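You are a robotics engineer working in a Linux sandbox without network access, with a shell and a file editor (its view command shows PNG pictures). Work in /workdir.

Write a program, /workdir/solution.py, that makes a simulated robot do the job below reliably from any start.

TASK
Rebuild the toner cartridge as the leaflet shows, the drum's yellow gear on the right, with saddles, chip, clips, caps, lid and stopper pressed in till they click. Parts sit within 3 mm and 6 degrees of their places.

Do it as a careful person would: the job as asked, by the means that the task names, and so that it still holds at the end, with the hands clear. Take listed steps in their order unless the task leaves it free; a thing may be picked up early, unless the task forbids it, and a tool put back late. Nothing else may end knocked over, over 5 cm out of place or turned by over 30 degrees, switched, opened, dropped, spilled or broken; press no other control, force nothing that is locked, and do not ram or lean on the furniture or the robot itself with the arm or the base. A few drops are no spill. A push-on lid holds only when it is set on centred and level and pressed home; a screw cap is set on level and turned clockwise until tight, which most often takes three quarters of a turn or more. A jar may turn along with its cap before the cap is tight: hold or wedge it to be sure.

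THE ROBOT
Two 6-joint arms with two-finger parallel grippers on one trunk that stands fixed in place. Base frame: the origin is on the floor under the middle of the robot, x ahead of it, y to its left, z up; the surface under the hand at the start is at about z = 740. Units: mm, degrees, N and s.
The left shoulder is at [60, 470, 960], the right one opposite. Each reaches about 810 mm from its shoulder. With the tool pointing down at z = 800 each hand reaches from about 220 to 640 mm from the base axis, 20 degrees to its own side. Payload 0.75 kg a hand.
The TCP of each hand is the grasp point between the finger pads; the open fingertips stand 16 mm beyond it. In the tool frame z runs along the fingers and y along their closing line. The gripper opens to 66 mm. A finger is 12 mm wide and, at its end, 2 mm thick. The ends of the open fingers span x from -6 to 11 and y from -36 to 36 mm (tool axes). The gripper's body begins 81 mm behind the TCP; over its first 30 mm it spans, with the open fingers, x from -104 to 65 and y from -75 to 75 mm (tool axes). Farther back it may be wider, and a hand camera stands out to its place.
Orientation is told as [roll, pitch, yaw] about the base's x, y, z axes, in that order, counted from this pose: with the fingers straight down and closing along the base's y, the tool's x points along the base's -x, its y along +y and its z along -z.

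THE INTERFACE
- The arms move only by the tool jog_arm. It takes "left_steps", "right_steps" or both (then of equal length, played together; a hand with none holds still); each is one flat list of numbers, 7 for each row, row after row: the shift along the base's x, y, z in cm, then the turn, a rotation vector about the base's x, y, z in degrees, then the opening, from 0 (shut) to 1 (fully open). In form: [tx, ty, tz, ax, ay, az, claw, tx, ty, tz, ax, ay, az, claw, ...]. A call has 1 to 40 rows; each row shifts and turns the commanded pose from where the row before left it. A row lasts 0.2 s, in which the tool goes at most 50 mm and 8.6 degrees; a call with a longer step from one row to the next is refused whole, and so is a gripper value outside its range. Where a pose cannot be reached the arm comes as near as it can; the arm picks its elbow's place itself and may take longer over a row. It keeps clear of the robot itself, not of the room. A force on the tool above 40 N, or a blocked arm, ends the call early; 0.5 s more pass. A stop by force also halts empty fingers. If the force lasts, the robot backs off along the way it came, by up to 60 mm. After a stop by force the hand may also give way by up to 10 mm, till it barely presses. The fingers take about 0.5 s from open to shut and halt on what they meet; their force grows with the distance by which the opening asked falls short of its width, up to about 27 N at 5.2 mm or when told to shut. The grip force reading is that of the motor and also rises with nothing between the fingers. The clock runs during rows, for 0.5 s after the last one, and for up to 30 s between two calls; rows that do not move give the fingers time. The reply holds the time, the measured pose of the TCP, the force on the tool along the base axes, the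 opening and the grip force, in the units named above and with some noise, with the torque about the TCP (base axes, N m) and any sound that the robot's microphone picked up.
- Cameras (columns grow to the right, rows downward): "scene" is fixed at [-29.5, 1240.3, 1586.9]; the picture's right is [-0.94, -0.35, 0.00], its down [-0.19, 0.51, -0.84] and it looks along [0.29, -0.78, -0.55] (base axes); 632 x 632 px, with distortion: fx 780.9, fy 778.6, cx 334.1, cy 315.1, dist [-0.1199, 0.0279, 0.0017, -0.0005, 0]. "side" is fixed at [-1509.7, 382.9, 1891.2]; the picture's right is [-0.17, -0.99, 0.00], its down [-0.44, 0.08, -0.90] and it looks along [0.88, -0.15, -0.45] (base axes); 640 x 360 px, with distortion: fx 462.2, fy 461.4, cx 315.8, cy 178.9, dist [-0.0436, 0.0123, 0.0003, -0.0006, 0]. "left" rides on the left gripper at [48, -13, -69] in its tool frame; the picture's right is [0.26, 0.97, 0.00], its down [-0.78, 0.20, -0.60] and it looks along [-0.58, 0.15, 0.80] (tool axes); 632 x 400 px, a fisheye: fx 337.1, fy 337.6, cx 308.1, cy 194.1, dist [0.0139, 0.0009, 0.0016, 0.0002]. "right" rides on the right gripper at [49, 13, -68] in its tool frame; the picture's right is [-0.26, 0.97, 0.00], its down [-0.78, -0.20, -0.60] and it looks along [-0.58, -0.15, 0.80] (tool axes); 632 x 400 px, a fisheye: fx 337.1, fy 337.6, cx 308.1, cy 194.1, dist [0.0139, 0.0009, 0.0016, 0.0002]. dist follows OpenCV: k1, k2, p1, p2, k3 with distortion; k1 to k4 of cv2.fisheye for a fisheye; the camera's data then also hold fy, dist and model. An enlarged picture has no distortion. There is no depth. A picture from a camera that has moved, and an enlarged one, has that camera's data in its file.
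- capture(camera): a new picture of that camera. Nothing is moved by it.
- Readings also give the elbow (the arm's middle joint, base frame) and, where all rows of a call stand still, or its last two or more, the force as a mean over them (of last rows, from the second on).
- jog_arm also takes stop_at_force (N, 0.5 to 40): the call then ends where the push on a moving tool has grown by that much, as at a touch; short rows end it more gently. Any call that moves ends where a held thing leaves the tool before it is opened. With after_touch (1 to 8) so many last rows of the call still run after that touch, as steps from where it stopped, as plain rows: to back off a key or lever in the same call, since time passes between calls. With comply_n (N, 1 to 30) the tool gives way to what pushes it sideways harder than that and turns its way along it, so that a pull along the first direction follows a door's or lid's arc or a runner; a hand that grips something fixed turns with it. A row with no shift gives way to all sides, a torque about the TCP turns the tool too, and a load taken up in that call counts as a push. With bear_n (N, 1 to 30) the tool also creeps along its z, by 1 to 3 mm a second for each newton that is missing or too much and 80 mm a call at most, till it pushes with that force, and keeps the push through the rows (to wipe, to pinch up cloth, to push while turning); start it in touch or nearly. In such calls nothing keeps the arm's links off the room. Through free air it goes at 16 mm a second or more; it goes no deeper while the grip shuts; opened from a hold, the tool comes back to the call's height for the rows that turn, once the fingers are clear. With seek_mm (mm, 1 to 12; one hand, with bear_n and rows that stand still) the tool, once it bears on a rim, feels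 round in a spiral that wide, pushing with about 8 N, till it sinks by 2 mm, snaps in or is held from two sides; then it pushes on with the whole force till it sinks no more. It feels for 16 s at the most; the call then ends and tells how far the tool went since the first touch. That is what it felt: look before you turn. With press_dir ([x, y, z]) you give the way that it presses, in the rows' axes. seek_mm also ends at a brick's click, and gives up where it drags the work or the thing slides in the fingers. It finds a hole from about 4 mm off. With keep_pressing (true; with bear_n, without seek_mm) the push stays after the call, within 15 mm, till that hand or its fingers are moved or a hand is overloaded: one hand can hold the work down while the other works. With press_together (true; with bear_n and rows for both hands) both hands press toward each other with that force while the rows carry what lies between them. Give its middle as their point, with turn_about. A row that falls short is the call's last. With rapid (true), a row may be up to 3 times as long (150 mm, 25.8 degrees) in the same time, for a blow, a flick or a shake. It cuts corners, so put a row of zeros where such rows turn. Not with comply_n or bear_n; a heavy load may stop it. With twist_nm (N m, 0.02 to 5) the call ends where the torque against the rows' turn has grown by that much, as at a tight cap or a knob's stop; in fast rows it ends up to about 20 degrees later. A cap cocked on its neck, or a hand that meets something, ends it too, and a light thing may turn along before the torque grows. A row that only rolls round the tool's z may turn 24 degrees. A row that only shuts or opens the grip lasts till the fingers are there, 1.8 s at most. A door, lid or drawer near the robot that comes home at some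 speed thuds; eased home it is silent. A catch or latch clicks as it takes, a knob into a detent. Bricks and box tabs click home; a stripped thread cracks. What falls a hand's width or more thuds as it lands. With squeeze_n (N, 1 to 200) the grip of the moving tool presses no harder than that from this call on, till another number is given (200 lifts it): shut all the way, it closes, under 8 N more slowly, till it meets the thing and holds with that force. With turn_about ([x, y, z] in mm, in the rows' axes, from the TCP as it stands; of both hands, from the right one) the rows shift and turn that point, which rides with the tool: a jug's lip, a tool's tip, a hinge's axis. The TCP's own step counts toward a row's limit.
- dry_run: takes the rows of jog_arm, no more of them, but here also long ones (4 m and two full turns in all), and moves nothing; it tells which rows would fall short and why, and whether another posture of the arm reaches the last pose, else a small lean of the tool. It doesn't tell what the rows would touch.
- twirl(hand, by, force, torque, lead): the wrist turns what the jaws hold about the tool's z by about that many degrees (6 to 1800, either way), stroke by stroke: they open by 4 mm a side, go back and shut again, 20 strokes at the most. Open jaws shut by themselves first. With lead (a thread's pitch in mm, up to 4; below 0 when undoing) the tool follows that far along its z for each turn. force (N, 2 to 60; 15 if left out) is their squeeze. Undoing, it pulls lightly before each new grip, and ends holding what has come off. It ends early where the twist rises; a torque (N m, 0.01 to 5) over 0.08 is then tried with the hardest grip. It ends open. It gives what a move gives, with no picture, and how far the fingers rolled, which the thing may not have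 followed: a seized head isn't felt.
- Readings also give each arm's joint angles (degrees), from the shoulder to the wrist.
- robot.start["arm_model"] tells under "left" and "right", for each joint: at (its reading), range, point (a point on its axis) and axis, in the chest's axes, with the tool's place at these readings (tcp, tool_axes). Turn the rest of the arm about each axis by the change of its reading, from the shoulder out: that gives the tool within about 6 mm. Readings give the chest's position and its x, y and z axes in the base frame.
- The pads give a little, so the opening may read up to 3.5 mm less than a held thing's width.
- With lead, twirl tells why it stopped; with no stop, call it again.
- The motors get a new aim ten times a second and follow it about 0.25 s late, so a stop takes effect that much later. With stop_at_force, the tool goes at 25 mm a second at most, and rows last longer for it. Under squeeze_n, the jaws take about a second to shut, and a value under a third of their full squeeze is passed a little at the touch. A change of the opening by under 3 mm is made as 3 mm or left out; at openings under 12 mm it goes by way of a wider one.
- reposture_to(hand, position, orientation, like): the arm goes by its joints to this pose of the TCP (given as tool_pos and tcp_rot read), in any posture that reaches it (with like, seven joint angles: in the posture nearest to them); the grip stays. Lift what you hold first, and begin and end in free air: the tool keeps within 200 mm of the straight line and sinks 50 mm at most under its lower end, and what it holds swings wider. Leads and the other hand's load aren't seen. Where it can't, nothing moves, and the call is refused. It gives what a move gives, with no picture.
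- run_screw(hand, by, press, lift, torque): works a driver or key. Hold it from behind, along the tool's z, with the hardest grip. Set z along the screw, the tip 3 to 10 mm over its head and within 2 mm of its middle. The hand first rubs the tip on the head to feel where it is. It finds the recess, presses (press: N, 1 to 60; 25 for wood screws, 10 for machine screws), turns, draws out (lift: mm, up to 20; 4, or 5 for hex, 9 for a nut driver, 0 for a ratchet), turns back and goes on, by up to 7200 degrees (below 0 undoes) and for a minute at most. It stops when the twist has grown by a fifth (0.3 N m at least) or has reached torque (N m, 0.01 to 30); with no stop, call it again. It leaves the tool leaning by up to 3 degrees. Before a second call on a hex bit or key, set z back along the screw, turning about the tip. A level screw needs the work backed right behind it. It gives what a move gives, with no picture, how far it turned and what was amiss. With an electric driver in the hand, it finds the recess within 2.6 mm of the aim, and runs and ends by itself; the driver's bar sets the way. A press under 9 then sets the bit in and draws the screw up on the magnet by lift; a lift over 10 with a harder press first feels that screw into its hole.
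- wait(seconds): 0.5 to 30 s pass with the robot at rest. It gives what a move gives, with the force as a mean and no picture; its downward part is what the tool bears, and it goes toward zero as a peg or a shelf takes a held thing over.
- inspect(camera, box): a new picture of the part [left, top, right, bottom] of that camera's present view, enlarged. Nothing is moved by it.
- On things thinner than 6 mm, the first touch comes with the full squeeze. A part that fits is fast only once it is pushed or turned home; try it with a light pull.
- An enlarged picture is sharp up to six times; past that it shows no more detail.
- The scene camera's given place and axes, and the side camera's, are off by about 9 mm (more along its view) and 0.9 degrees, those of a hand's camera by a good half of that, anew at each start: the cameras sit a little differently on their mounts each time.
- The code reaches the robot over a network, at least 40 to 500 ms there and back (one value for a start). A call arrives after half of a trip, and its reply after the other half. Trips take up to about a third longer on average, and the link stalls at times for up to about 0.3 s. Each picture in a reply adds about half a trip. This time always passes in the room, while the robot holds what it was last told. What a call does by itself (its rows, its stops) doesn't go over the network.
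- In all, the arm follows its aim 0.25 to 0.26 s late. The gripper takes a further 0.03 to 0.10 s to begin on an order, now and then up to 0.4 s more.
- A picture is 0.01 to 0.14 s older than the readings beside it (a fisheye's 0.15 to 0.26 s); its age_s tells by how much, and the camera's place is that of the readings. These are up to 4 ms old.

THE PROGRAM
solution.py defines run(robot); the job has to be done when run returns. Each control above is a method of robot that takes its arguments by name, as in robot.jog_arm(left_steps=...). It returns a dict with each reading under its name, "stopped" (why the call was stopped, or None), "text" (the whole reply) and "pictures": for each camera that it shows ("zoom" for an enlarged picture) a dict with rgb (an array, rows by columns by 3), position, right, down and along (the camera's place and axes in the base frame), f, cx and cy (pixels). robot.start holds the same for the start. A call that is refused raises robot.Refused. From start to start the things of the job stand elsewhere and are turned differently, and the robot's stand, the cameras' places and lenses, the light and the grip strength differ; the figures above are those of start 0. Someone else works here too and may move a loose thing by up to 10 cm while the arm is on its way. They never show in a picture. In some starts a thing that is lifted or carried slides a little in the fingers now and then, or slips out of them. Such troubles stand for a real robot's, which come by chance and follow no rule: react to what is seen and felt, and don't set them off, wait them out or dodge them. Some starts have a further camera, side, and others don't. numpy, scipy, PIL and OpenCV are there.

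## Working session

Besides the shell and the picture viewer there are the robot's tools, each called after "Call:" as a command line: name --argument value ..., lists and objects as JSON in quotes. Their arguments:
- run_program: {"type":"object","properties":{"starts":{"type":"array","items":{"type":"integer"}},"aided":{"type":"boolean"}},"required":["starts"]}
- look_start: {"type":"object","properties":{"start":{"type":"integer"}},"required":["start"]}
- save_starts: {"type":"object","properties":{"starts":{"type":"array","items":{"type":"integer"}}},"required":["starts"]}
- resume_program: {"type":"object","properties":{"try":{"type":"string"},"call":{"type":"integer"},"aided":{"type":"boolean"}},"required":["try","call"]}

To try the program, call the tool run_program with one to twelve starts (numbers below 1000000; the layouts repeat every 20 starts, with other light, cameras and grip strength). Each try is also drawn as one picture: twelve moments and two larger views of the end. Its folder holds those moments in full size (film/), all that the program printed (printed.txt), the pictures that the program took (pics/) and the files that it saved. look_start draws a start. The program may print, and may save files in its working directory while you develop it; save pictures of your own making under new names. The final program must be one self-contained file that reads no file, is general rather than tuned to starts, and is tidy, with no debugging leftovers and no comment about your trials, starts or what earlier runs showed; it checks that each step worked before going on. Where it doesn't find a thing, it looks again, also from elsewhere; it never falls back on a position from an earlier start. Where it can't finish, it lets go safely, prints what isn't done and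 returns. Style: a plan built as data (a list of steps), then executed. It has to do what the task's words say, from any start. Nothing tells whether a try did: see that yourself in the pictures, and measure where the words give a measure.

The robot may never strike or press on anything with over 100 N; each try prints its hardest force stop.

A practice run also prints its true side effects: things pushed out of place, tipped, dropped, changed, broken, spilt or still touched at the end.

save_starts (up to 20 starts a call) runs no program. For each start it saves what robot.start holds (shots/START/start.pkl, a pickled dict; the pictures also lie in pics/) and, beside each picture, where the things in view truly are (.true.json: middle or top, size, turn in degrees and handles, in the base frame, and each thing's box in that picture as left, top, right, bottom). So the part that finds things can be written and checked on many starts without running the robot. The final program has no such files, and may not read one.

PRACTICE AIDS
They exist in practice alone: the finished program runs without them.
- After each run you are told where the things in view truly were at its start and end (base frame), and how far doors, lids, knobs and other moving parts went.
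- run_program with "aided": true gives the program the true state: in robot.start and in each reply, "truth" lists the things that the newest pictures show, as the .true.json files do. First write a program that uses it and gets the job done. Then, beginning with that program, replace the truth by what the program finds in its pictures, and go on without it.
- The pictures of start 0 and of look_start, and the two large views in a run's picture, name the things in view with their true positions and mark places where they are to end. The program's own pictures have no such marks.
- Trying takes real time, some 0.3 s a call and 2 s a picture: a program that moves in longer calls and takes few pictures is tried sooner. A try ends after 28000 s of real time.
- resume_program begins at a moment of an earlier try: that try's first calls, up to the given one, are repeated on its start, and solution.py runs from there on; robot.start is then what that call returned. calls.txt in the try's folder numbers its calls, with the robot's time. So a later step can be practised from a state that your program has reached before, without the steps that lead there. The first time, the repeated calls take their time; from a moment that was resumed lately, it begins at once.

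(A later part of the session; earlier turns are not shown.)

```bash
cd /workdir; cat dev/src/50_vision* dev/src/60_rig*
```

```text
# ---------------------------------------------------------------- seeing

# How each paint looks in a light of middling strength.
PAINTS = {
    'table': (208, 186, 152), 'shade': (156, 138, 110), 'floor': (135, 122, 106), 'wood': (197, 160, 114),
    'black': (74, 70, 67), 'white': (255, 248, 235), 'grey': (188, 183, 175), 'blue': (95, 124, 174),
    'green': (90, 135, 92), 'teal': (66, 166, 133), 'yellow': (235, 208, 100), 'amber': (226, 179, 110),
    'orange': (245, 147, 63), 'red': (213, 90, 76), 'brown': (120, 96, 77),
}


def tone(rgb):
    """Brightness, red over green and green over blue, as logarithms."""
    return np.log(rgb + 3).astype('f4') @ np.array([(1 / 3, 1, 0), (1 / 3, -1, 1), (1 / 3, 0, -1)], 'f4')


def exposed(paint, light):
    """How a paint comes out in a picture: what is too bright washes out."""
    rgb = light * PAINTS[paint]
    return np.minimum(rgb + (255 - rgb) * np.clip(rgb.max(-1, keepdims=True) / 232 - 1.1, 0, 1), 255)


def lighting(rgb):
    """The light's strength and colour over a picture, judged by the bare table in it."""
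    level, cast = rgb[..., 2:] / PAINTS['table'][2], np.ones(3)
    for tolerance in (0.15, 0.08, 0.05):
        bare = (np.abs(tone(rgb) - tone(exposed('table', level * cast)))[..., 1:] < tolerance).all(2) & (level[..., 0] > 0.55)
        plain = bare & (rgb.max(2) < 250)
        if plain.sum() > 60:
            cast = np.median((rgb / level.clip(0.1))[plain], 0) / PAINTS['table']
    usual = np.median(level[bare]) if bare.sum() > 60 else 1.0
    weight, total = (cv2.GaussianBlur(bare * values, (0, 0), 4) for values in (1.0, level[..., 0] - usual))
    return (usual + total / (weight + 0.05))[..., None] * cast


def pixels(lens, local):
    """Where points given in a camera's frame show in its picture."""
    scale = 1 / np.maximum(local[:, 2], 1e-3)
    if lens.get('model') == 'fisheye':
        radius = np.hypot(local[:, 0], local[:, 1]) + 1e-9
        angle = np.arctan2(radius, local[:, 2])
        scale = angle * np.polyval(np.r_[lens['dist'][::-1], 1], angle ** 2) / radius
    return local[:, :2] * scale[:, None] * [lens['f'], lens.get('fy', lens['f'])] + [lens['cx'], lens['cy']]


class View:
    """A camera at a pose, and the bodies that stand in its view."""

    def __init__(self, lens, camera, screens):
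        self.lens, self.camera, self.screens = lens, camera, screens
        self.size = np.array(lens['rgb'].shape[1::-1])

    @property
    def eye(self):
        return self.camera[:3, 3]

    def project(self, points):
        return pixels(self.lens, apply(inv(self.camera), np.atleast_2d(points)))

    def scale(self, point):
        """Pixels to a millimetre at that point."""
        return np.linalg.norm(np.diff(self.project([point, point + self.camera[:3, 0]]), axis=0))

    def sees(self, points, subject=None):
        uv = self.project(points)
        seen = ((uv > 3) & (uv < self.size - 4)).all(1)
        for solid, pose, margin in self.screens:
            if solid is not subject and seen.any() and in_line(self.eye, points[seen], apply(pose, solid.middle), solid.radius + margin):
                back = inv(pose)
                seen[seen] = ~solid.hides(apply(back, self.eye), apply(back, points[seen]), margin)
        return seen


class Shot(View):
    """A view and its picture."""

    @cached_property
    def image(self):
        return cv2.GaussianBlur(np.sqrt(self.lens['rgb'].astype('f4') / 255 + 0.01), (0, 0), 0.8)

    def edges(self, solid, pose, most):
        """The solid's edge points and directions that this picture should show, in the solid's frame."""
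        points, along = solid.outline(apply(inv(pose), self.eye), most)
        seen = self.sees(apply(pose, points), solid)
        return points[seen], along[seen]

    def place(self, points, along, pose):
        """Pixels and normals in the picture of such edge points."""
        uv = self.project(apply(pose, points))
        return uv, unit(self.project(apply(pose, points + 0.05 * along)) - uv) @ [[0, 1], [-1, 0]]

    def offsets(self, uv, normals, reach):
        """How far along each normal the nearest clear edge lies, and how clear it is."""
        steps = np.arange(-reach - 1, reach + 2)
        profile = 0
        for aside in (-2, 0, 2):
            xy = ((uv + aside * normals @ [[0, 1], [-1, 0]])[:, None] + steps[:, None] * normals[:, None]).astype('f4')
            profile = profile + cv2.remap(self.image, xy, None, cv2.INTER_LINEAR, borderMode=cv2.BORDER_REPLICATE) / 3
        slope = np.linalg.norm(profile[:, 2:] - profile[:, :-2], axis=2)
        before, here, after = slope[:, :-2], slope[:, 1:-1], slope[:, 2:]
        score = (here >= before) * (here > after) * (here > 0.012) * np.sqrt(here) * np.exp(-1.4 * (steps[2:-2] / reach) ** 2)
        best = np.arange(len(uv)), score.argmax(1)
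        a, b, c = before[best], here[best], after[best]
        fine = np.clip(0.5 * (a - c) / np.minimum(a - 2 * b + c, -1e-9), -0.5, 0.5)
        return steps[2:-2][best[1]] + fine, (score[best] > 0) * b / (b + 0.036)

    def edge_maps(self, step):
        """Blurred maps, shrunk by step, of the edges that face each of eight directions."""
        small = cv2.GaussianBlur(cv2.resize(self.image, None, fx=1 / step, fy=1 / step, interpolation=cv2.INTER_AREA), (0, 0), 0.6)
        gx, gy = cv2.Sobel(small, -1, 1, 0) / 4, cv2.Sobel(small, -1, 0, 1) / 4
        maps = []
        for angle in np.arange(8) * np.pi / 8:
            c, s = np.float32(np.cos(angle)), np.float32(np.sin(angle))
            g = np.maximum(np.linalg.norm(c * gx + s * gy, axis=2) - 1.5 * np.linalg.norm(c * gy - s * gx, axis=2), 0)
            maps.append(cv2.GaussianBlur(cv2.dilate(g / (g + 0.06), np.ones((3, 3))), (0, 0), 1.0))
        return np.array(maps)

    @cached_property
    def paints(self):
        """For each paint, how likely it is at each pixel."""
        rgb, size = self.image ** 2 * 255, tuple(self.size)
        light, seen, odds = lighting(cv2.resize(rgb, None, fx=1 / 8, fy=1 / 8, interpolation=cv2.INTER_AREA)), tone(rgb), {}
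        for name in PAINTS:
            off = seen - cv2.resize(tone(exposed(name, light)), size)
            off[..., 0] *= name != 'black' or off[..., 0] > 0
            odds[name] = (1 + off ** 2 @ np.array((0.28, 0.07, 0.08), 'f4') ** -2) ** -4
        total = sum(odds.values())
        odds['steel'] = odds['grey'] + odds['white']
        return {name: value / total for name, value in odds.items()}

    def colour_match(self, solid, pose):
        """How well the picture has the solid's paints where they should be."""
        eye = apply(inv(pose), self.eye)
        shown = np.flatnonzero((unit(eye - solid.skin) * solid.normals).sum(1) > 0.4)
        shares = []
        for paint in set(solid.paints[shown]) - {None}:
            points = solid.skin[thinned(shown[solid.paints[shown] == paint], 150)]
            points = apply(pose, points[~solid.hides(eye, points)])
            u, v = self.project(points[self.sees(points, solid)]).round().astype(int).T
            shares += [self.paints[paint][v, u].mean()] if len(u) > 3 else []
        return np.mean(shares) if shares else 0.0


def in_line(eye, points, centre, radius):
    rays = points - eye
    share = np.clip(rays @ (centre - eye) / (rays * rays).sum(1), 0, 1)
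    return np.linalg.norm(eye + rays * share[:, None] - centre, axis=1).min() < radius


def moved_about(pose, pivot, step):
    return nudge(shift(pivot), step) @ shift(-pivot) @ pose


# A solid at a guessed pose, from which it may differ by about slack (mm and degrees along the axes).
Model = namedtuple('Model', 'solid pose slack axes', defaults=(np.eye(3),))
CAMERA_SLACK = (2, 2, 2, 0.4, 0.4, 0.4)


def edge_terms(shot, points, along, pose, reach, pivots):
    """For edge points of a posed solid: how they move across their edges with a step about each pivot, how far off
    the picture has them and how clearly, the width and the noise of that search, and their weight."""
    world = apply(pose, points)
    uv, normals = shot.place(points, along, pose)
    scale = shot.scale(world.mean(0))
    noise = 0.5 + 0.1 * scale
    span = int(np.clip(reach * scale, 2 * noise + 2, 30))
    off, clear = shot.offsets(uv, normals, span)
    pull = np.stack([((shot.project(world + 0.01 * e) - uv) * normals).sum(1) * 100 for e in np.eye(3)], 1)
    return ([np.c_[pull, np.radians(np.cross(world - pivot, pull))] for pivot in pivots],
            np.c_[off, clear, np.tile([span / 4, noise, 8 / np.sqrt(len(off))], (len(off), 1))])


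def fit_all(models, shots, reach, loose=False):
    """Draw the models' edges onto those in the shots, from up to reach mm off; if loose, the cameras after the first
    may be a little off too. Returns each model's pose and the share of its edges that was found."""
    centre = apply(models[0].pose, models[0].solid.middle)
    starts = [m.pose @ shift(m.solid.middle) for m in models] + [shift(centre)] * len(shots)
    slacks = [m.slack for m in models] + [np.array(CAMERA_SLACK) * (1 if loose and k else 1e-3) for k in range(len(shots))]
    weigh = block_diag(*[np.kron(np.eye(2), axes.T) / np.asarray(slack, float)[:, None]
                         for axes, slack in zip([m.axes for m in models] + [np.eye(3)] * len(shots), slacks)])
    places, pairs = list(starts), list(product(range(len(models)), range(len(shots))))
    for stage, share in enumerate((1, 0.8, 0.6, 0.4, 0.25, 0.15, 0.1, 0.1)):
        terms = []
        poses = {(m, k): shift(centre) @ inv(places[len(models) + k]) @ places[m] @ shift(-models[m].solid.middle) for m, k in pairs}
        if stage in (0, 4):
            edges = {(m, k): shots[k].edges(models[m].solid, poses[m, k], 900) for m, k in pairs}
        for (m, k), (points, along) in edges.items():
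            if len(points) >= 20:
                pulls, rest = edge_terms(shots[k], points, along, poses[m, k], reach * share, [places[m][:3, 3], centre])
                J = np.zeros((len(points), len(places), 6))
                J[:, m], J[:, len(models) + k] = pulls[0], -pulls[1]
                terms.append(np.c_[J.reshape(len(J), -1), rest, np.full(len(J), m)])
        if not terms:
            return [(m.pose, 0.0) for m in models]
        terms = np.concatenate(terms)
        J, (off, clear, width, noise, weight, owner) = terms[:, :-6], terms[:, -6:].T
        back = weigh @ np.ravel([step_between(place, start) for place, start in zip(places, starts)])
        step = np.zeros(len(back))
        for _ in range(5):
            w = clear * weight / noise ** 2 / (1 + ((off - J @ step) / width) ** 2) / 4
            step = np.linalg.solve((J.T * w) @ J + weigh.T @ weigh, (J.T * w) @ off + weigh.T @ back)
        places = [nudge(place, s) for place, s in zip(places, step.reshape(-1, 6))]
    found = (np.abs(off - J @ step) < noise + 0.2) * np.minimum(2 * clear, 1) * weight
    return [(place @ shift(-model.solid.middle), found[owner == m].sum() / (weight[owner == m].sum() + 1e-9))
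            for m, (model, place) in enumerate(zip(models, places))]


def fit(solid, pose, shots, slack, reach):
    return fit_all([Model(solid, pose, slack)], shots, reach)[0]


def best_fit(model, guesses, shots, reach):
    """The best of the fits from the model's own pose and from other guesses; its own wins a near tie."""
    fits = [fit_all([model._replace(pose=pose)], shots, reach)[0] for pose in [model.pose, *guesses]]
    LOG('      fits', np.array([found for _, found in fits]))
    return fits[np.argmax([found + 0.03 * (k == 0) for k, (_, found) in enumerate(fits)])]


def slide(solid, guesses, shot, reach, normal=Z):
    """Shift each guessed pose by up to reach mm in a plane to where its edges match best; the best come first."""
    shown, _ = shot.edges(solid, guesses[0], 100)
    scale = min(shot.scale(apply(guesses[0], shown.mean(0) if len(shown) else solid.middle)), 30)
    step = max(2, round(scale * (2.0 if solid.radius > 50 else 0.8)))
    span = int(np.ceil(reach * scale / step))
    maps = shot.edge_maps(step)
    windows = np.lib.stride_tricks.sliding_window_view(
        np.pad(maps, ((0, 0), (span, span), (span, span)), constant_values=0.15), (2 * span + 1,) * 2, (1, 2))
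    results = []
    for pose in guesses:
        points, along = shot.edges(solid, pose, 150 + int(solid.radius))
        if len(points) >= 20:
            uv, normals = shot.place(points, along, pose)
            facing = np.round(np.arctan2(normals[:, 1], normals[:, 0]) / (np.pi / 8)).astype(int) % 8
            u, v = np.minimum(uv // step, np.array(maps.shape[:0:-1]) - 1).astype(int).T
            match = windows[facing, v, u].mean(0)
            wanted = (np.array(np.unravel_index(match.argmax(), match.shape))[::-1] - span) * step
            centre = apply(pose, points.mean(0))
            pull = (shot.project(centre + np.eye(3)) - shot.project(centre)).T
            results.append((match.max(), shift(np.linalg.solve(np.r_[pull, [normal]], np.r_[wanted, 0])) @ pose))
    return [pose for _, pose in sorted(results, key=lambda result: -result[0])]


CELL, CORNER, CELLS = 2.5, np.array([150, -600.0]), (256, 480)


def table_cells(height):
    return np.c_[np.indices(CELLS).reshape(2, -1).T * CELL + CORNER, np.full(np.prod(CELLS), height)]


def chart(shots, height, paints, known=()):
    """The table from above, at a height: how likely each paint is in each cell, the known bodies left out."""
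    cells = table_cells(height)
    sums, weights = np.zeros((len(paints), *CELLS), 'f4'), np.full(CELLS, 1e-6, 'f4')
    for shot in shots:
        free = np.ones(shot.size[::-1], 'f4')
        for solid, pose, _ in known:
            uv = shot.project(apply(pose, solid.probes))
            u, v = uv[((uv >= 0) & (uv < shot.size)).all(1)].astype(int).T
            free[v, u] = 0
        free = cv2.erode(free, np.ones((7, 7)))
        coarse = cells.reshape(*CELLS, 3)[2::4, 2::4]
        seen = shot.sees(coarse.reshape(-1, 3)).reshape(coarse.shape[:2]).astype('u1')
        nearness = (300 / np.linalg.norm(coarse - shot.eye, axis=2)) ** 6
        weight = (cv2.erode(seen, np.ones((3, 3))) * nearness).repeat(4, 0).repeat(4, 1)
        uv = shot.project(cells).reshape(*CELLS, 2).astype('f4')
        sums += np.array([cv2.remap(shot.paints[name] * free, uv, None, cv2.INTER_LINEAR) for name in paints]) * weight
        weights += weight
    return dict(zip(paints, sums / (weights + 0.01)))


def table_edge(shots):
    """The x along which the pictures change most: the table's front edge."""
    xs = np.arange(160, 340, 2.0)
    points = np.array([(x, y, TABLE) for x in xs for y in range(-440, 441, 8)])
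    change, count = 0, 1e-6
    for shot in shots:
        before, behind = (cv2.remap(shot.image, shot.project(points + X * d).reshape(len(xs), -1, 2).astype('f4'), None, cv2.INTER_LINEAR)
                          for d in (-4, 4))
        seen = shot.sees(points).reshape(len(xs), -1)
        change += (seen * np.minimum(np.linalg.norm(before - behind, axis=2), 0.15)).sum(1)
        count += seen.sum(1)
    return xs[np.argmax(change / count)]


def sightings(solid, rest, shots, count, known=(), allowed=True):
    """The poses at which the shots look most like this solid in this rest, with their scores."""
    eye = apply(inv(rest), Z * 1e4)
    top = np.flatnonzero(((solid.normals @ rest[2, :3]) > 0.6) & solid.paints.astype(bool))
    top = top[~solid.hides(eye, solid.skin[top])]
    points, paints = apply(rest, solid.skin[top]), solid.paints[top]
    names, areas = np.unique(paints, return_counts=True)
    samples = [(name, p[:2], share / min(area, 40)) for name, area, share in zip(names, areas, areas ** 0.3 / (areas ** 0.3).sum())
               for p in points[paints == name][np.random.default_rng(0).permutation(area)[:40]]]
    half = np.abs(apply(rest, solid.corners)[:, :2]).max(0) + 9
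    samples += [(names[areas.argmax()], half * (s, k)[::order], -1 / 40)
                for s in np.linspace(-1, 1, 10) for k in (-1, 1) for order in (1, -1)]
    pad = int(np.linalg.norm(half) / CELL) + 2
    maps = {name: np.pad(m, pad) for name, m in chart(shots, points[:, 2].mean() - 2, names, known).items()}
    best, yaws = np.full(CELLS, -1.0, 'f4'), np.zeros(CELLS)
    for yaw in np.arange(0, 360, np.clip(400 / solid.radius, 3, 45)):
        score, R = np.zeros(CELLS, 'f4'), turn(Z * yaw)[:2, :2]
        for name, point, weight in samples:
            i, j = (R @ point / CELL).round().astype(int) + pad
            score += np.float32(weight) * maps[name][i:i + CELLS[0], j:j + CELLS[1]]
        yaws[score > best] = yaw
        best = np.maximum(best, score)
    found, best = [], np.where(allowed, best, -1)
    for _ in range(count):
        i, j = np.unravel_index(best.argmax(), CELLS)
        found.append((best[i, j], shift(*(CORNER + CELL * np.array([i, j])), 0) @ turn(Z * yaws[i, j]) @ rest))
        cv2.circle(best, (int(j), int(i)), int(min(half.max(), 40) / CELL), -1, -1)
    return found
# ---------------------------------------------------------------- moving about and looking

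FURNITURE = _, PLATFORM, _ = [Body(Solid([piece], 200), np.eye(4)) for piece in (
    box(150, 1000, -1000, 1000, 600, TABLE), box(-400, 168, -700, 700, 600, 840), box(765, 1000, -1000, 1000, 600, 1000))]
UNKNOWN = Body(Solid([prism(1, -400, 400, [(560, TABLE), (800, TABLE), (800, 990), (620, 990)])], 200), np.eye(4))
FOOTPRINT = Solid([box(-132, 132, -61, 58.5, 0, 47), box(-86, -54, -77, -61, 0, 47)], 20)
DOWN = turn(Y * 180)


class Rig:
    """Both arms among the things on the table."""

    def __init__(self, robot, parts):
        self.robot, self.sounds = robot, []
        self.arms = [Arm(robot, hand, self.sounds) for hand in ('left', 'right')]
        self.arms[0].twin, self.arms[1].twin = self.arms[::-1]
        self.shell, self.parts = Part('shell'), parts
        self.rack, self.background = Part('rack'), [UNKNOWN]
        self.edge = self.place = None
        self.random = np.random.default_rng(0)

    @property
    def latched(self):
        """Whether a part was heard to click home, and not to come out since."""
        return self.sounds[-1:] == ['snap']

    def things(self, but=()):
        """The bodies of all that has been found, held things too. What is fitted counts as part of the shell."""
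        for arm in self.arms:
            if arm.held:
                arm.held.pose = arm.tool @ inv(arm.grasp)
        return [p.body for p in [self.shell, self.rack, *self.parts] if p.pose is not None and not p.fitted and p not in but]

    def obstacles(self, but=()):
        return FURNITURE + self.background + self.things(but)

    def clear(self, arm, path, margin):
        """Whether the arm, with what it holds, keeps that far from everything along a path of joint angles."""
        other = arm.twin
        around = self.obstacles([arm.held]) + [b._replace(margin=b.margin + 25) for b in other.bodies(other.angles, other.gap)]
        for q in path:
            movers = arm.bodies(q, max(arm.gap, arm.opening))
            if arm.held:
                load = Body(arm.held.solid, arm.forward(q) @ inv(arm.grasp))
                if touches([load], movers[3:]):
                    return False
                movers.append(load)
            if touches(movers, around, margin):
                return False
        return True

    def route(self, arm, goal):
        """A path of joint angles through free air to a tool pose, or None."""
        start, end = arm.angles, arm.solve(goal)
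        for rise, fall in ((0, 0), (6, 6), (0, 12), (12, 0), (12, 12), (22, 22), (35, 35)):
            stops = [start, *([start - np.eye(6)[1] * rise] if rise else []), *([end - np.eye(6)[1] * fall] if fall else []), end]
            legs = list(zip(stops, stops[1:]))
            checks = [q for a, b in legs for q in arm.sweep(a, b, 18)]
            away = [q for q in checks if np.abs(q - start).max() > 2.5]
            if min(q[1] for q in stops) > LOWEST[1] - 5 and self.clear(arm, away[::4] + away, 7):
                return [q for a, b in legs for q in arm.sweep(a, b, 20 if arm.held else 32)]

    def travel(self, arm, goal):
        path = self.route(arm, goal)
        if path is None and not self.parked(arm.twin):
            self.park(arm.twin)
            path = self.route(arm, goal)
        if path is None:
            raise Trouble('there is no free way for the %s arm' % arm.hand)
        arm.follow(path)

    def parking(self, arm):
        return shift(300, -450 * arm.side, 960) @ DOWN

    def parked(self, arm):
        return np.linalg.norm(step_between(arm.tool, self.parking(arm))) < 40

    def park(self, arm):
        if not self.parked(arm):
            path = self.route(arm, self.parking(arm))
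            arm.follow(path or arm.sweep(arm.angles, arm.angles - np.eye(6)[1] * 15) + arm.sweep(
                arm.angles - np.eye(6)[1] * 15, arm.solve(self.parking(arm))))

    def screens(self, arm, tool, but):
        """What may stand in the view of an arm's camera."""
        other = arm.twin
        others = [b._replace(margin=b.margin + 3) for b in other.bodies(other.angles, other.gap)]
        return fingers(tool, arm.gap, 1.5) + others + [b._replace(margin=0.7) for b in self.things(but)]

    def shoot(self, arm, points=None, but=()):
        """A picture from an arm's camera, enlarged to take in the points if there are any; but: what is looked at."""
        camera = arm.tool @ arm.mount
        if points is None:
            picture = self.robot.capture(camera=arm.hand)['pictures'][arm.hand]
        else:
            size = np.array(arm.lens['rgb'].shape[1::-1])
            uv = np.clip(pixels(arm.lens, apply(inv(camera), points)), 0, size)
            least = max(105, 60 * arm.lens['f'] / np.linalg.norm(np.mean(points, 0) - camera[:3, 3]))
            half = np.minimum(max(np.ptp(uv, axis=0).max(), least), size) / 2
            middle = np.clip((uv.min(0) + uv.max(0)) / 2, half, size - half)
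            frame = [int(v) for v in (*(middle - half), *(middle + half))]
            picture = self.robot.inspect(camera=arm.hand, box=frame)['pictures']['zoom']
        return Shot(picture, camera, self.screens(arm, arm.tool, but))

    def viewpoints(self, arm, target, distances, leans):
        """Tool poses within reach whose camera has the target in front of it, with their strain."""
        ray = apply(arm.mount @ turn(X * 11), Z) - arm.mount[:3, 3]
        spins = about(Z, 20) @ turn(X * 180) @ upright(ray) @ shift(-arm.mount[:3, 3])
        poses = np.concatenate([shift(target) @ turn(Z * side) @ turn(Y * lean) @ shift(Z * distance) @ spins
                                for distance in distances for lean in leans for side in range(0, 360, 30 if lean else 360)])
        strain = arm.strain(poses)
        return poses[strain < np.inf], strain[strain < np.inf]

    def share_seen(self, arm, tool, points, but):
        view = View(arm.lens, tool @ arm.mount, self.screens(arm, tool, but))
        return view.sees(points).mean()

    def face(self, arms, points, distances, leans, but=(), dislike=None, enough=0.95):
        """Bring one of the arms to where its camera sees the points; returns that arm, or None."""
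        target, options = points.mean(0), []
        for arm in arms:
            poses, cost = self.viewpoints(arm, target, distances, leans)
            cost += np.abs(arm.solve(poses) - arm.angles) @ [1, 1, 1, 1, 1, 0.5] / 400
            cost += dislike(arm, poses) if dislike else 0
            options += [(c, arm, pose) for c, pose in zip(cost, poses)]
        options.sort(key=lambda option: option[0])
        for need in (enough, 0.75 * enough, 0.4 * enough):
            for _, arm, pose in options[:1000]:
                if self.share_seen(arm, pose, points, but) >= need and self.clear(arm, [arm.solve(pose)], 25):
                    self.travel(arm, pose)
                    return arm
```

```bash
cd /workdir; cat dev/src/70_senses* dev/src/75_planner*
```

```text
# ---------------------------------------------------------------- calibrating and finding

# The shell's pose in the frame of an arm's camera, at these joint readings.
Sight = namedtuple('Sight', 'arm reading local')
WORKTOP = np.array([(180, -580), (740, 580)])


def grid_over(middle, half_x, half_y):
    return middle + np.array([(x * half_x, y * half_y, 0) for x in (-1, 0, 1) for y in (-1, 0, 1)])


def bounds(solid, pose, margin=0.0):
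    return apply(pose, list(product(*zip(solid.low - margin, solid.high + margin))))


def flat(pose):
    """The pose set level on the table."""
    return shift(*pose[:2, 3], TABLE) @ turn(Z * heading(pose[:, 0]))


def spun(pose, pivot, angle):
    return moved_about(pose, pivot, np.r_[0, 0, 0, 0, 0, angle])


def matches(kind, guesses, shot, reach, most, *known):
    """Fits of a thing that lies on something, from the best guesses and any known poses, scored by edges and colours."""
    slack = (5, 5, 1.5, 0.3, 0.3, 3 if kind.long else 8)
    fits = [fit(kind.solid, pose, [shot], slack, 4 if kind.long else 2)
            for pose in [*known, *slide(kind.solid, guesses, shot, reach)[:most]]]
    LOG('      matches', np.array([(found, shot.colour_match(kind.solid, pose)) for pose, found in fits]).ravel())
    return [(found + 0.4 * shot.colour_match(kind.solid, pose), pose) for pose, found in fits]


class Senses(Rig):
    """The rig, able to learn its own errors and to find the things."""

    def measure_mount(self, arm):
        """Find where the camera truly sits on the hand, from the look of the fingers."""
        edges = FingerEdges(arm.gap)
        for attempt in range(4):
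            tool = arm.tool
            shot = self.shoot(arm, apply(tool, edges.rows[::8, :3]))
            shot.screens = []
            ray = unit(apply(tool, edges.middle) - shot.eye)
            guesses = slide(edges, [shift(ray * d) @ tool for d in range(-15, 16, 3)], shot, 16, ray)
            seen, found = max((fit(edges, pose, [shot], (9, 9, 9, 0.4, 0.4, 0.4), 2.5) for pose in guesses[:3]),
                              key=lambda result: result[1])
            LOG('mount', arm.hand, found, (inv(seen) @ shot.camera)[:3, 3] - arm.mount[:3, 3])
            if found > 0.75:
                arm.mount = arm.seen_mount = inv(seen) @ shot.camera
                return
            self.travel(arm, shift(60, 70 * arm.side, 0) @ tool)
        raise Trouble('the %s camera does not show the fingers' % arm.hand)

    def scan(self, low, high, times):
        """Wide pictures that show each spot of this stretch of the table so many times, as far as they can."""
        def spots(pitch):
            return np.array([(low[0] + (high[0] - low[0]) * u, low[1] + (high[1] - low[1]) * v, TABLE)
                             for u in spaced(high[0] - low[0], pitch) for v in spaced(high[1] - low[1], pitch)])

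        cells, options, shots = spots(30), [], []
        for arm, spot in product(self.arms, spots(130)):
            poses, strain = self.viewpoints(arm, spot, (330,), (0, 20))
            for pose in self.random.permutation(poses[strain < 1])[:14]:
                view = View(arm.lens, pose @ arm.mount, fingers(pose, FULL_GAP, 4))
                options.append((arm, pose, view.sees(cells) & (unit(view.eye - cells)[:, 2] > 0.68)))
        wanted, chosen = np.full(len(cells), times), []
        while options and len(chosen) < 14:
            arm, pose, seen = options.pop(np.argmax([(wanted[seen] ** 2).sum() for _, _, seen in options]))
            if (wanted[seen] ** 2).sum() < max(2, len(cells) / 60):
                break
            if not touches(arm.bodies(arm.solve(pose), FULL_GAP), self.obstacles(), 20):
                wanted = np.maximum(wanted - seen, 0)
                chosen.append((arm, pose))
        for arm in self.arms:
            for pose in sorted((pose for a, pose in chosen if a is arm), key=lambda pose: arm.solve(pose)[5]):
                self.travel(arm, pose)
                shots.append(self.shoot(arm, but=[self.shell, self.rack, *self.parts]))
            self.park(arm)
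        return shots

    def shell_in(self, shot, guesses, doubt):
        """The shell's pose as one shot has it when the camera's own is doubt mm off, and how well it fits."""
        solid = self.shell.solid
        ray = unit(apply(guesses[0], solid.middle) - shot.eye)
        spread = (-1, -0.5, 0, 0.5, 1) if doubt > 6 else (0,)
        guesses = [shift(ray * far * doubt / 2) @ moved_about(pose, apply(pose, solid.middle), np.r_[0, 0, 0, ray * roll * doubt / 7])
                   for pose in guesses for far in spread for roll in spread]
        fits = [fit(solid, pose, [shot], (20, 20, 20, 5, 5, 5), 5) for pose in slide(solid, guesses, shot, doubt + 5, ray)[:4]]
        pose, _ = max(fits, key=lambda result: result[1], default=(guesses[0], 0))
        return fit(solid, pose, [shot], (20, 20, 20, 5, 5, 5), 2.5)

    def shell_anywhere(self, arm):
        """Find the shell wherever it stands in the view of an arm's camera."""
        shell = self.shell
        _, pose = sightings(shell.solid, shell.kind.rests[0], [self.shoot(arm, but=[shell])], 1)[0]
        shot = self.shoot(arm, bounds(shell.solid, pose, 25))
        flipped = spun(pose, apply(pose, shell.solid.middle), 180)
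        return max((self.shell_in(shot, [guess], 35) for guess in (pose, flipped)), key=lambda result: result[1])

    def calibrate(self):
        """Find the joints' offsets and the shell, from pictures of the shell in many postures."""
        shell, (left, right), sights = self.shell, self.arms, []
        for arm in self.arms:
            self.park(arm)
        for arm in self.arms:
            self.measure_mount(arm)
        shell.pose = None
        shell.pose = sightings(shell.solid, shell.kind.rests[0], self.scan((330, -300), (680, 300), 1), 1)[0][1]
        for arm, wanted in ((left, 7), (right, 7), (left, 8)):
            failed = []
            while (good := sum(sight.arm is arm for sight in sights)) < wanted:
                def sameness(arm, poses):
                    postures = failed + [sight.reading for sight in sights if sight.arm is arm]
                    gaps = [np.linalg.norm((arm.solve(poses) - q) / (25, 30, 40, 45, 40, 90), axis=1) for q in postures]
                    return sum(4 * np.exp(-gap ** 2 / 3) for gap in gaps)

                self.face([arm], apply(shell.pose, grid_over(Z * 25, 110, 45)), (240, 300), (0, 20, 35, 48) if good else (0, 20, 30),
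                          [shell], sameness, 0.75)
                shot = self.shoot(arm, bounds(shell.solid, shell.pose, 10 if good > 2 else 30))
                pose, found = self.shell_in(shot, [shell.pose], (45, 30, 20, 10)[min(good, 3)]) if sights else (None, 0)
                if found < 0.5:
                    pose, found = self.shell_anywhere(arm)
                LOG('calib', arm.hand, found, arm.angles, step_between(shell.pose, pose))
                if found < 0.5:
                    failed.append(arm.reading)
                    if len(failed) > 4:
                        raise Trouble('the %s camera cannot make out the shell' % arm.hand)
                    continue
                sights.append(Sight(arm, arm.reading, inv(shot.camera) @ pose))
                if self.solve_offsets(sights, pose) > 6:
                    raise Trouble('the shell has been moved')
            self.park(arm)

    def solve_offsets(self, sights, latest):
        """Set the joint offsets, the cameras' slight turns and the shell's pose that explain the sights best.
        Returns the worst misfit in mm."""
        def unpack(x):
            errors = {arm: (e[:6], moved_about(arm.seen_mount, FingerEdges.middle, np.r_[0, 0, 0, e[6:]]))
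                      for arm, e in zip(self.arms, x[3:].reshape(2, 9))}
            return shift(x[0], x[1], TABLE) @ turn(Z * x[2]), errors

        def misfits(pose, errors):
            return np.array([step_between(pose, arm.forward(reading + errors[arm][0]) @ errors[arm][1] @ local)
                             for arm, reading, local in sights])

        def residuals(x):
            seen = misfits(*unpack(x)) / (0.7, 0.7, 0.7, 0.25, 0.25, 0.2)
            soften = (1 + (seen ** 2).sum(1, keepdims=True) / 12) ** -0.35
            return np.r_[(seen * soften).ravel(), x[3:] / np.tile((0.6, 0.8, 0.8, 2, 2, 3, 0.2, 0.2, 0.2), 2)]

        start = np.r_[latest[:2, 3], heading(latest[:, 0]), np.ravel([np.r_[arm.offset, 0, 0, 0] for arm in self.arms])]
        self.shell.pose, errors = unpack(least_squares(residuals, start).x)
        for arm in self.arms:
            arm.aim = arm.aim + errors[arm][0] - arm.offset
            arm.offset, arm.mount = errors[arm]
        LOG('  solved', [a.offset for a in self.arms], np.linalg.norm(misfits(self.shell.pose, errors)[:, :3], axis=1).max(), np.sqrt((misfits(self.shell.pose, errors) ** 2).mean(0)))
        return np.linalg.norm(misfits(self.shell.pose, errors)[:, :3], axis=1).max()

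    def survey(self):
        """Find the table's edge, the rack, the parts, and whatever else stands at the back."""
        shots = self.scan(*WORKTOP, 2)
        DUMP('survey', shots)
        self.edge = table_edge(shots) + 6
        self.background = [UNKNOWN._replace(pose=shift(self.shell.middle[0] - 480, 0, 0))]
        _, self.rack.pose = sightings(self.rack.solid, self.rack.kind.rests[0], shots, 1)[0]
        self.rack.pose, found = fit(self.rack.solid, self.rack.pose, shots, (8, 8, 0.1, 0.05, 0.05, 4), 10)
        LOG('edge', self.edge, 'rack', self.rack.middle, found)
        for part in self.parts[::-1]:
            if part.kind.long:
                self.search(part, shots)
        self.outline_background(sum(chart(shots, TABLE, ['table', 'shade']).values()) < 0.4)
        for part in self.parts:
            if not part.kind.long:
                self.search(part, shots)

    def outline_background(self, covered):
        """What covers the back of the table and is no thing of the job is kept clear of, as a wall."""
        cells = table_cells(TABLE + 2)
        for solid, pose, _ in self.things():
            local = apply(inv(pose), cells)
            covered &= ((local < solid.low - 28) | (local > solid.high + 28)).any(1).reshape(CELLS)
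        crowded = covered.reshape(CELLS[0] // 8, 8, -1, 8).mean((1, 3)) > 0.45
        corners = [(x, y) for x, y in CORNER + 8 * CELL * np.argwhere(crowded) if x > 520 and abs(y) < 480]
        fronts = {y: min(x for x, beside in corners if abs(beside - y) < 30) for _, y in corners}
        pieces = [prism(1, y, y + 20, [(x - 10, TABLE), (900, TABLE), (900, 990), (x + 40, 990)]) for y, x in fronts.items()]
        self.background = [Body(Solid(pieces, 200), np.eye(4))] if pieces else []
        LOG('background', {int(y): int(x) for y, x in sorted(fronts.items())[::3]})

    def search(self, part, shots):
        """Look closely at the likeliest places in these shots till the part is found there."""
        kind, part.pose = part.kind, None
        cells = table_cells(TABLE + 2)
        allowed = (cells[:, 0] > self.edge) & (cells[:, 0] < 760) & (np.abs(cells[:, 1]) < 580)
        for solid, pose, _ in [] if kind.long else self.background:
            allowed[allowed] = solid.depth(apply(inv(pose), cells[allowed])) > 20
        known = self.things([self.rack])
        candidates = [s for rest in kind.rests[:2] for s in sightings(kind.solid, rest, shots, 4, known, allowed.reshape(CELLS))]
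        tried = []
        for score, pose in sorted(candidates, key=lambda candidate: -candidate[0]):
            if kind.long:
                pose = self.laid(kind, pose, shots)
            middle = apply(pose, kind.solid.middle)
            if score > 0.08 and len(tried) < 6 and all(np.linalg.norm(middle - t) > 12 for t in tried):
                tried.append(middle)
                part.pose = pose
                LOG('candidate', kind.name, score, middle)
                if self.examine(part):
                    return True
                part.pose = None
        return False

    def examine(self, part):
        """Look closely at where the part should lie, and from other sides while it is in doubt how; whether it is there."""
        long, sides = part.kind.long, []

        def side(arm, poses):
            return unit((poses @ arm.mount)[..., :2, 3] - part.middle[:2])

        def sameness(arm, poses):
            return sum(3 * (side(arm, poses) @ other) ** 2 for other in sides)

        for _ in range(2):
            arm = self.face(self.arms, bounds(part.solid, part.pose, 2 if long else 12), (260, 320) if long else (170, 210),
                            (0, 15, 30) if long else (20, 32), [part], sameness, 0.85 if long else 0.99)
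            lead = arm and self.recognise(part, self.shoot(arm, bounds(part.solid, part.pose, 20), [part]))
            if lead is None:
                break
            sides.append(side(arm, arm.tool))
            if lead > 0.06:
                break
        part.sure = bool(sides)
        return part.sure

    def recognise(self, part, shot):
        """Fit the part to a shot in the way of lying that fits best. Returns its lead over any other, or None."""
        kind, solid = part.kind, part.solid
        if kind.long:
            ways = [(0, [spun(part.pose, part.middle, half + angle) for angle in (0, -3, 3)]) for half in (0, 180)]
        else:
            spot = shift(*part.middle[:2], apply(part.pose, solid.corners)[:, 2].min() - TABLE)
            ways = [(0.1 * (k < 2), spot @ kind.turnings(rest, 140 / solid.radius)) for k, rest in enumerate(kind.rests)]
        results = [(score + likely, score, shift(Z * apply(guesses[0] - pose, solid.middle)[2]) @ pose)
                   for likely, guesses in ways for score, pose in matches(kind, guesses, shot, 14, 1 if kind.long else 4)]
        rank, score, pose = max(results, key=lambda result: result[0], default=(0, 0, part.pose))
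        lead = rank - max((other for other, _, rival in results if not kind.alike(pose, rival)), default=0)
        LOG('  recognise', kind.name, score, lead, apply(pose, solid.middle), pose[2, :3], round(heading(pose[:, 0])))
        DUMP('recognise', (kind.name, shot, part.pose, pose))
        if score > (0.62 if kind.long else 0.72):
            part.pose = pose
            return lead

    def last_look(self, part, arm):
        """Fit the part, lying as it did, to a shot from the hand that is about to take it."""
        shot = self.shoot(arm, bounds(part.solid, part.pose, 14))
        step = 2 if part.kind.long else 7
        guesses = [spun(part.pose, part.middle, angle) for angle in (0, -step, step)]
        score, pose = max(matches(part.kind, guesses, shot, 9, 3, part.pose), key=lambda result: result[0])
        LOG('  last look', part.name, score, step_between(part.pose, pose))
        DUMP('recognise', (part.name, shot, part.pose, pose))
        if score < 0.6:
            raise Trouble('the %s is not where it was' % part.name)
        part.pose = pose

    def laid(self, kind, pose, shots):
        """Fit a long part to wide shots. A roller lies on the rack or on the table, or leans from one to the other."""
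        if kind.rolls:
            pose, _ = fit(kind.solid, pose, shots, (8, 8, 6, 3, 3, 3), 8)
            over = (np.abs(apply(inv(self.rack.pose) @ pose, np.outer(np.linspace(-110, 110, 11), X))[:, :2]) < (87, 106)).all(1)
            if over.any() and over.sum() < 6:
                return pose
            pose = shift(*pose[:2, 3], 0) @ turn(Z * heading(pose[:, 0])) @ kind.rests[int(over.any())]
        return fit(kind.solid, pose, shots, (8, 8, 0.1, 0.05, 0.05, 3), 8)[0]

    def locate(self, part):
        """Find a part again: where it was, round about there, then all over the table."""
        near = [] if part.pose is None else [np.clip(part.middle[:2] + np.outer((-1, 1), np.full(2, 110 + part.solid.radius)), *WORKTOP)]
        if not (near and self.examine(part)) and not any(self.search(part, self.scan(*stretch, 2)) for stretch in [*near, WORKTOP]):
            raise Trouble('the %s is nowhere to be seen' % part.name)

    def find_shell(self):
        """Take a close look at the shell where it should stand or, failing that, where wide pictures suggest.
        Returns the arm that looked."""
        shell = self.shell
        for attempt in range(3):
            if attempt:
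                shell.pose = sightings(shell.solid, shell.kind.rests[0], self.scan((250, -330), (680, 330), 1), 1)[0][1]
            shell.pose = flat(shell.pose)
            arm = self.face(self.arms, apply(shell.pose, grid_over(Z * 25, 120, 55)), (260, 320), (0, 15, 30) if attempt else (0, 15), [shell])
            if arm:
                pose, found = (self.shell_anywhere(arm) if attempt else
                               self.shell_in(self.shoot(arm, bounds(shell.solid, shell.pose, 20)), [shell.pose], 10))
                LOG('find shell', found, step_between(shell.pose, pose))
                if found > 0.5:
                    shell.pose, shell.sure = flat(pose), True
                    return arm
        raise Trouble('the shell is nowhere to be seen')

    def catch_up(self):
        """Find whatever may not be where it was last seen."""
        if not self.shell.sure:
            self.find_shell()
        for part in self.parts:
            if not part.sure and not part.fitted:
                self.locate(part)
# ---------------------------------------------------------------- choosing how to take a thing and where to leave it

PLAY, BACK, LIFT = 7.0, 45.0, 50.0
TRANSFER_COST = 1.5

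Grasps = namedtuple('Grasps', 'poses tips widths costs')
# An arm takes a thing at one pose and leaves it at another; grasp is the tool's pose in the thing's frame.
Transfer = namedtuple('Transfer', 'arm grasp width start end final')


@cache
def grasps_of(kind):
    """All the ways to hold a kind of thing: poses and fingertip corners by symmetry and grasp."""
    poses, widths, costs = [], [], []
    angles = 7.5 * (np.arange(-6, 7) if kind.long else np.arange(48))
    for (middle, closing, width), angle, (depth, shallow) in product(kind.grips, angles, ((0, 0.5), (2, 0.25), (4.5, 0.05), (8, 0))):
        tip = shift(middle) @ turn(Z * 90 * closing[0]) @ turn(Y * (180 + angle)) @ shift(Z * depth)
        for pose in tip @ TWICE @ shift(-3, 0, -16):
            if (depth > 2 or not kind.long) and not touches(fingers(pose @ shift(Z * 1.2), width + 1), [Body(kind.solid, np.eye(4))]):
                poses.append(pose)
                widths.append(width)
                costs.append(shallow + (middle[0] / 70) ** 2 + 0.2 * (width != kind.grips[0][2]))
    corners = np.array([[(x, k * (width + PLAY) / 2, 16, 1) for x in (-1.8, 7.8) for k in (-1, 1)] for width in widths])
    poses = kind.same[:, None] @ np.array(poses)
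    return Grasps(poses, poses[..., :3, :] @ corners.transpose(0, 2, 1), widths, np.array(costs))


class Stand:
    """A pose at which a thing may be taken or left, and what each hold (an arm and a grasp) costs there."""

    def __init__(self, arms, kind, pose, around, tight=False, detour=0.0):
        self.arms, self.pose, self.around, self.tight = arms, pose, around, tight
        self.grasps, self.checked = grasps_of(kind), set()
        up = pose[2, :3]
        lean = np.degrees(np.arccos(np.clip(-self.grasps.poses[..., :3, 2] @ up, -1, 1)))
        usable = (lean < 56) & ((up @ self.grasps.tips).min(-1) + pose[2, 3] > TABLE + 1.2)
        tools = pose @ self.grasps.poses[usable]
        glance = np.degrees(np.arccos(np.clip(tools[:, 2, :3] @ (0.47, 0, -0.88), -1, 1)))
        awkward = (1.0 if tight else 0.6) * ((lean[usable] / 45) ** 2 + np.maximum(glance / 35 - 1.2, 0) ** 2)
        self.costs = np.full((len(arms), *usable.shape), np.inf, 'f4')
        for arm, costs in zip(arms, self.costs):
            strains = arm.strain(np.array([tools, shift(Z * LIFT) @ tools, tools @ shift(-Z * BACK)]))
            costs[usable] = awkward + (1, 0.2, 0.2) @ strains
        self.costs += self.grasps.costs + detour / 2000
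        self.best = self.costs.min(1).ravel()

    def shun(self, transfers):
        """Make holds dear that are like those of these transfers."""
        for transfer in transfers:
            apart = np.linalg.norm((self.grasps.poses - transfer.grasp) / (1, 1, 1, 30), axis=(-2, -1)).min(0)
            self.costs[self.arms.index(transfer.arm)] += np.exp(-(apart / 0.6) ** 2)
        self.best = self.costs.min(1).ravel()

    def choice(self, hold):
        """The indices of the arm, the best symmetry and the grasp."""
        k, g = divmod(hold, len(self.grasps.widths))
        return k, self.costs[k, :, g].argmin(), g

    def confirm(self, hold):
        """Whether the hand has room for that hold. If it has none, or none to spare, the choice is struck out or made dear."""
        choice = k, s, g = self.choice(hold)
        if choice in self.checked:
            return True
        self.checked.add(choice)
        arm, tool, width = self.arms[k], self.pose @ self.grasps.poses[s, g], self.grasps.widths[g]
        play, near = (2, 0.3) if self.tight else (PLAY, 1)
        ways = [(shift(-Z * 1.5 * self.tight) @ tool, near), (tool @ shift(-Z * 12), near), (shift(Z * 12) @ tool, near),
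                (tool @ shift(-Z * BACK), 8), (shift(Z * LIFT) @ tool, 8)]
        if any(touches(arm.bodies(arm.solve(pose), width + play), self.around, margin) for pose, margin in ways):
            self.costs[choice] = np.inf
        elif (self.tight and touches(fingers(tool @ shift(Z * 3), width + 4), self.around)
              or touches(fingers(tool, width + 12), [PLATFORM], 22)):
            self.costs[choice] += 0.8
        else:
            return True
        self.best[hold] = self.costs[k, :, g].min()
        return False


def cheapest_chain(start, spots, end, direct):
    """The cost and the (stand, hold) pairs of the best way from start to end, over two spots at most."""
    table = np.array([spot.best for spot in spots])
    while True:
        onward, links = [end.best], []
        for _ in range(2 if spots else 0):
            take = table + onward[-1]
            leave = table + (take.min(1) + TRANSFER_COST)[:, None]
            onward.append(leave.min(0))
            links.append((leave, take))
        totals = start.best + np.array(onward)
        totals[0] += 0 if direct else np.inf
        stops, hold = np.unravel_index(totals.argmin(), totals.shape)
        if totals.min() == np.inf:
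            return np.inf, []
        chain, visited = [(start, hold)], []
        for leave, take in links[:stops][::-1]:
            k = leave[:, hold].argmin()
            chain += [(spots[k], hold), (spots[k], take[k].argmin())]
            hold = take[k].argmin()
            visited.append(k)
        chain.append((end, hold))
        if all(stand.confirm(hold) for stand, hold in chain[::-1]):
            return totals.min(), chain
        for k in visited:
            table[k] = spots[k].best


class Planner(Senses):
    """The rig, able to work out how a thing gets to its place."""

    def workplace(self):
        """Where the shell should stand for both arms to reach all of it; as it is, if that is nearly as good."""
        def cost(place):
            track = self.track(place)
            ends = [self.rack, *(part for part in self.parts if part.kind.long and not part.fitted)]
            return (((place[0, 3] - max(405, self.edge + 125)) / 25) ** 2 + (place[1, 3] / 50) ** 2
                    + sum(20 if part is self.rack else 4 for part in ends if touches([part.body], track, 8)))

        pose = self.shell.pose
        facing = 90 * np.sign(heading(pose[:, 0]))
        best = min((shift(x, y, TABLE) @ turn(Z * facing) for x in range(400, 451, 10) if x > self.edge + 100
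                    for y in range(-110, 111, 10)), key=cost)
        return pose if cost(pose) + ((heading(pose[:, 0]) - facing) / 10) ** 2 < cost(best) + 2 else best

    def track(self, place):
        """The room that the shell sweeps on its way to a place."""
        step = step_between(self.shell.pose, place)
        return [Body(FOOTPRINT, nudge(self.shell.pose, step * share)) for share in np.linspace(0, 1, 4)]

    def spots(self, part):
        """Poses on the free table at which a part may be put down."""
        kind, around = part.kind, self.things([part]) + self.background + self.track(self.place)
        cells = np.array([(x, y, TABLE + 3) for x in np.arange(self.edge + 28, 600, 15) for y in range(-480, 481, 15)
                          if np.hypot(x - 60, abs(y) - 470) < 680])
        room = np.min([solid.depth(apply(inv(pose), cells)) for solid, pose, _ in around], 0)
        chosen = []
        for k in np.argsort(-np.minimum(room, 40) + np.abs(cells[:, 1]) / 20):
            if room[k] > 28 and len(chosen) < 30 and all(np.linalg.norm(cells[k] - other) > 50 for other in chosen):
                chosen.append(cells[k])
        rests = kind.rests[:1 if kind.long else 2]
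        poses = [shift(*cell[:2], 0) @ pose for cell in chosen for rest in rests for pose in kind.turnings(rest, 22.5)]
        return [pose for pose in poses if bounds(part.solid, pose)[:, 0].min() > self.edge + 10
                and not touches([Body(part.solid, pose)], around, 15)]

    def next_transfer(self, part, direct=True):
        """The first transfer on the best way from where a part lies to its seat."""
        kind, shell = part.kind, self.place
        around = self.obstacles([part])
        start = Stand(self.arms, kind, part.pose, around, tight=touches([part.body], [Body(FOOTPRINT, self.shell.pose)]))
        end = Stand(self.arms, kind, shift(Z * part.drop) @ shell @ part.seat, around if direct else FURNITURE + [Body(self.shell.solid, shell)], tight=True)
        for stand in (start, end):
            stand.shun(part.failed)
        cost, chain = cheapest_chain(start, [], end, direct)
        if cost > TRANSFER_COST + 1:
            spots = [Stand(self.arms, kind, pose, around, detour=sum(np.linalg.norm((pose - s.pose)[:2, 3]) for s in (start, end)))
                     for pose in self.spots(part)]
            cost, chain = cheapest_chain(start, spots, end, direct)
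        if not chain:
            raise Trouble('no grasp takes the %s from where it lies to its place' % kind.name)
        LOG('plan', kind.name, cost, ' '.join('%s(%d,%d,up%d)%d°w%d=%.1f' % ('LR'[s.choice(h)[0]], *s.pose[:2, 3], np.abs(s.pose[2, :3]).argmax(), round(np.degrees(np.arccos(min(1, -(s.pose @ s.grasps.poses[s.choice(h)[1:]])[2, 2])))), s.grasps.widths[s.choice(h)[2]], s.best[h]) for s, h in chain))
        return self.transfer_of(kind, chain)

    def transfer_of(self, kind, chain):
        (start, hold), (end, _) = chain[:2]
        (k, s, g), (_, t, _) = start.choice(hold), end.choice(hold)
        grasp = start.grasps.poses[s, g]
        pose = end.pose @ kind.same[t] @ inv(kind.same[s])
        return Transfer(self.arms[k], grasp, start.grasps.widths[g], start.pose, pose, len(chain) == 2)
```

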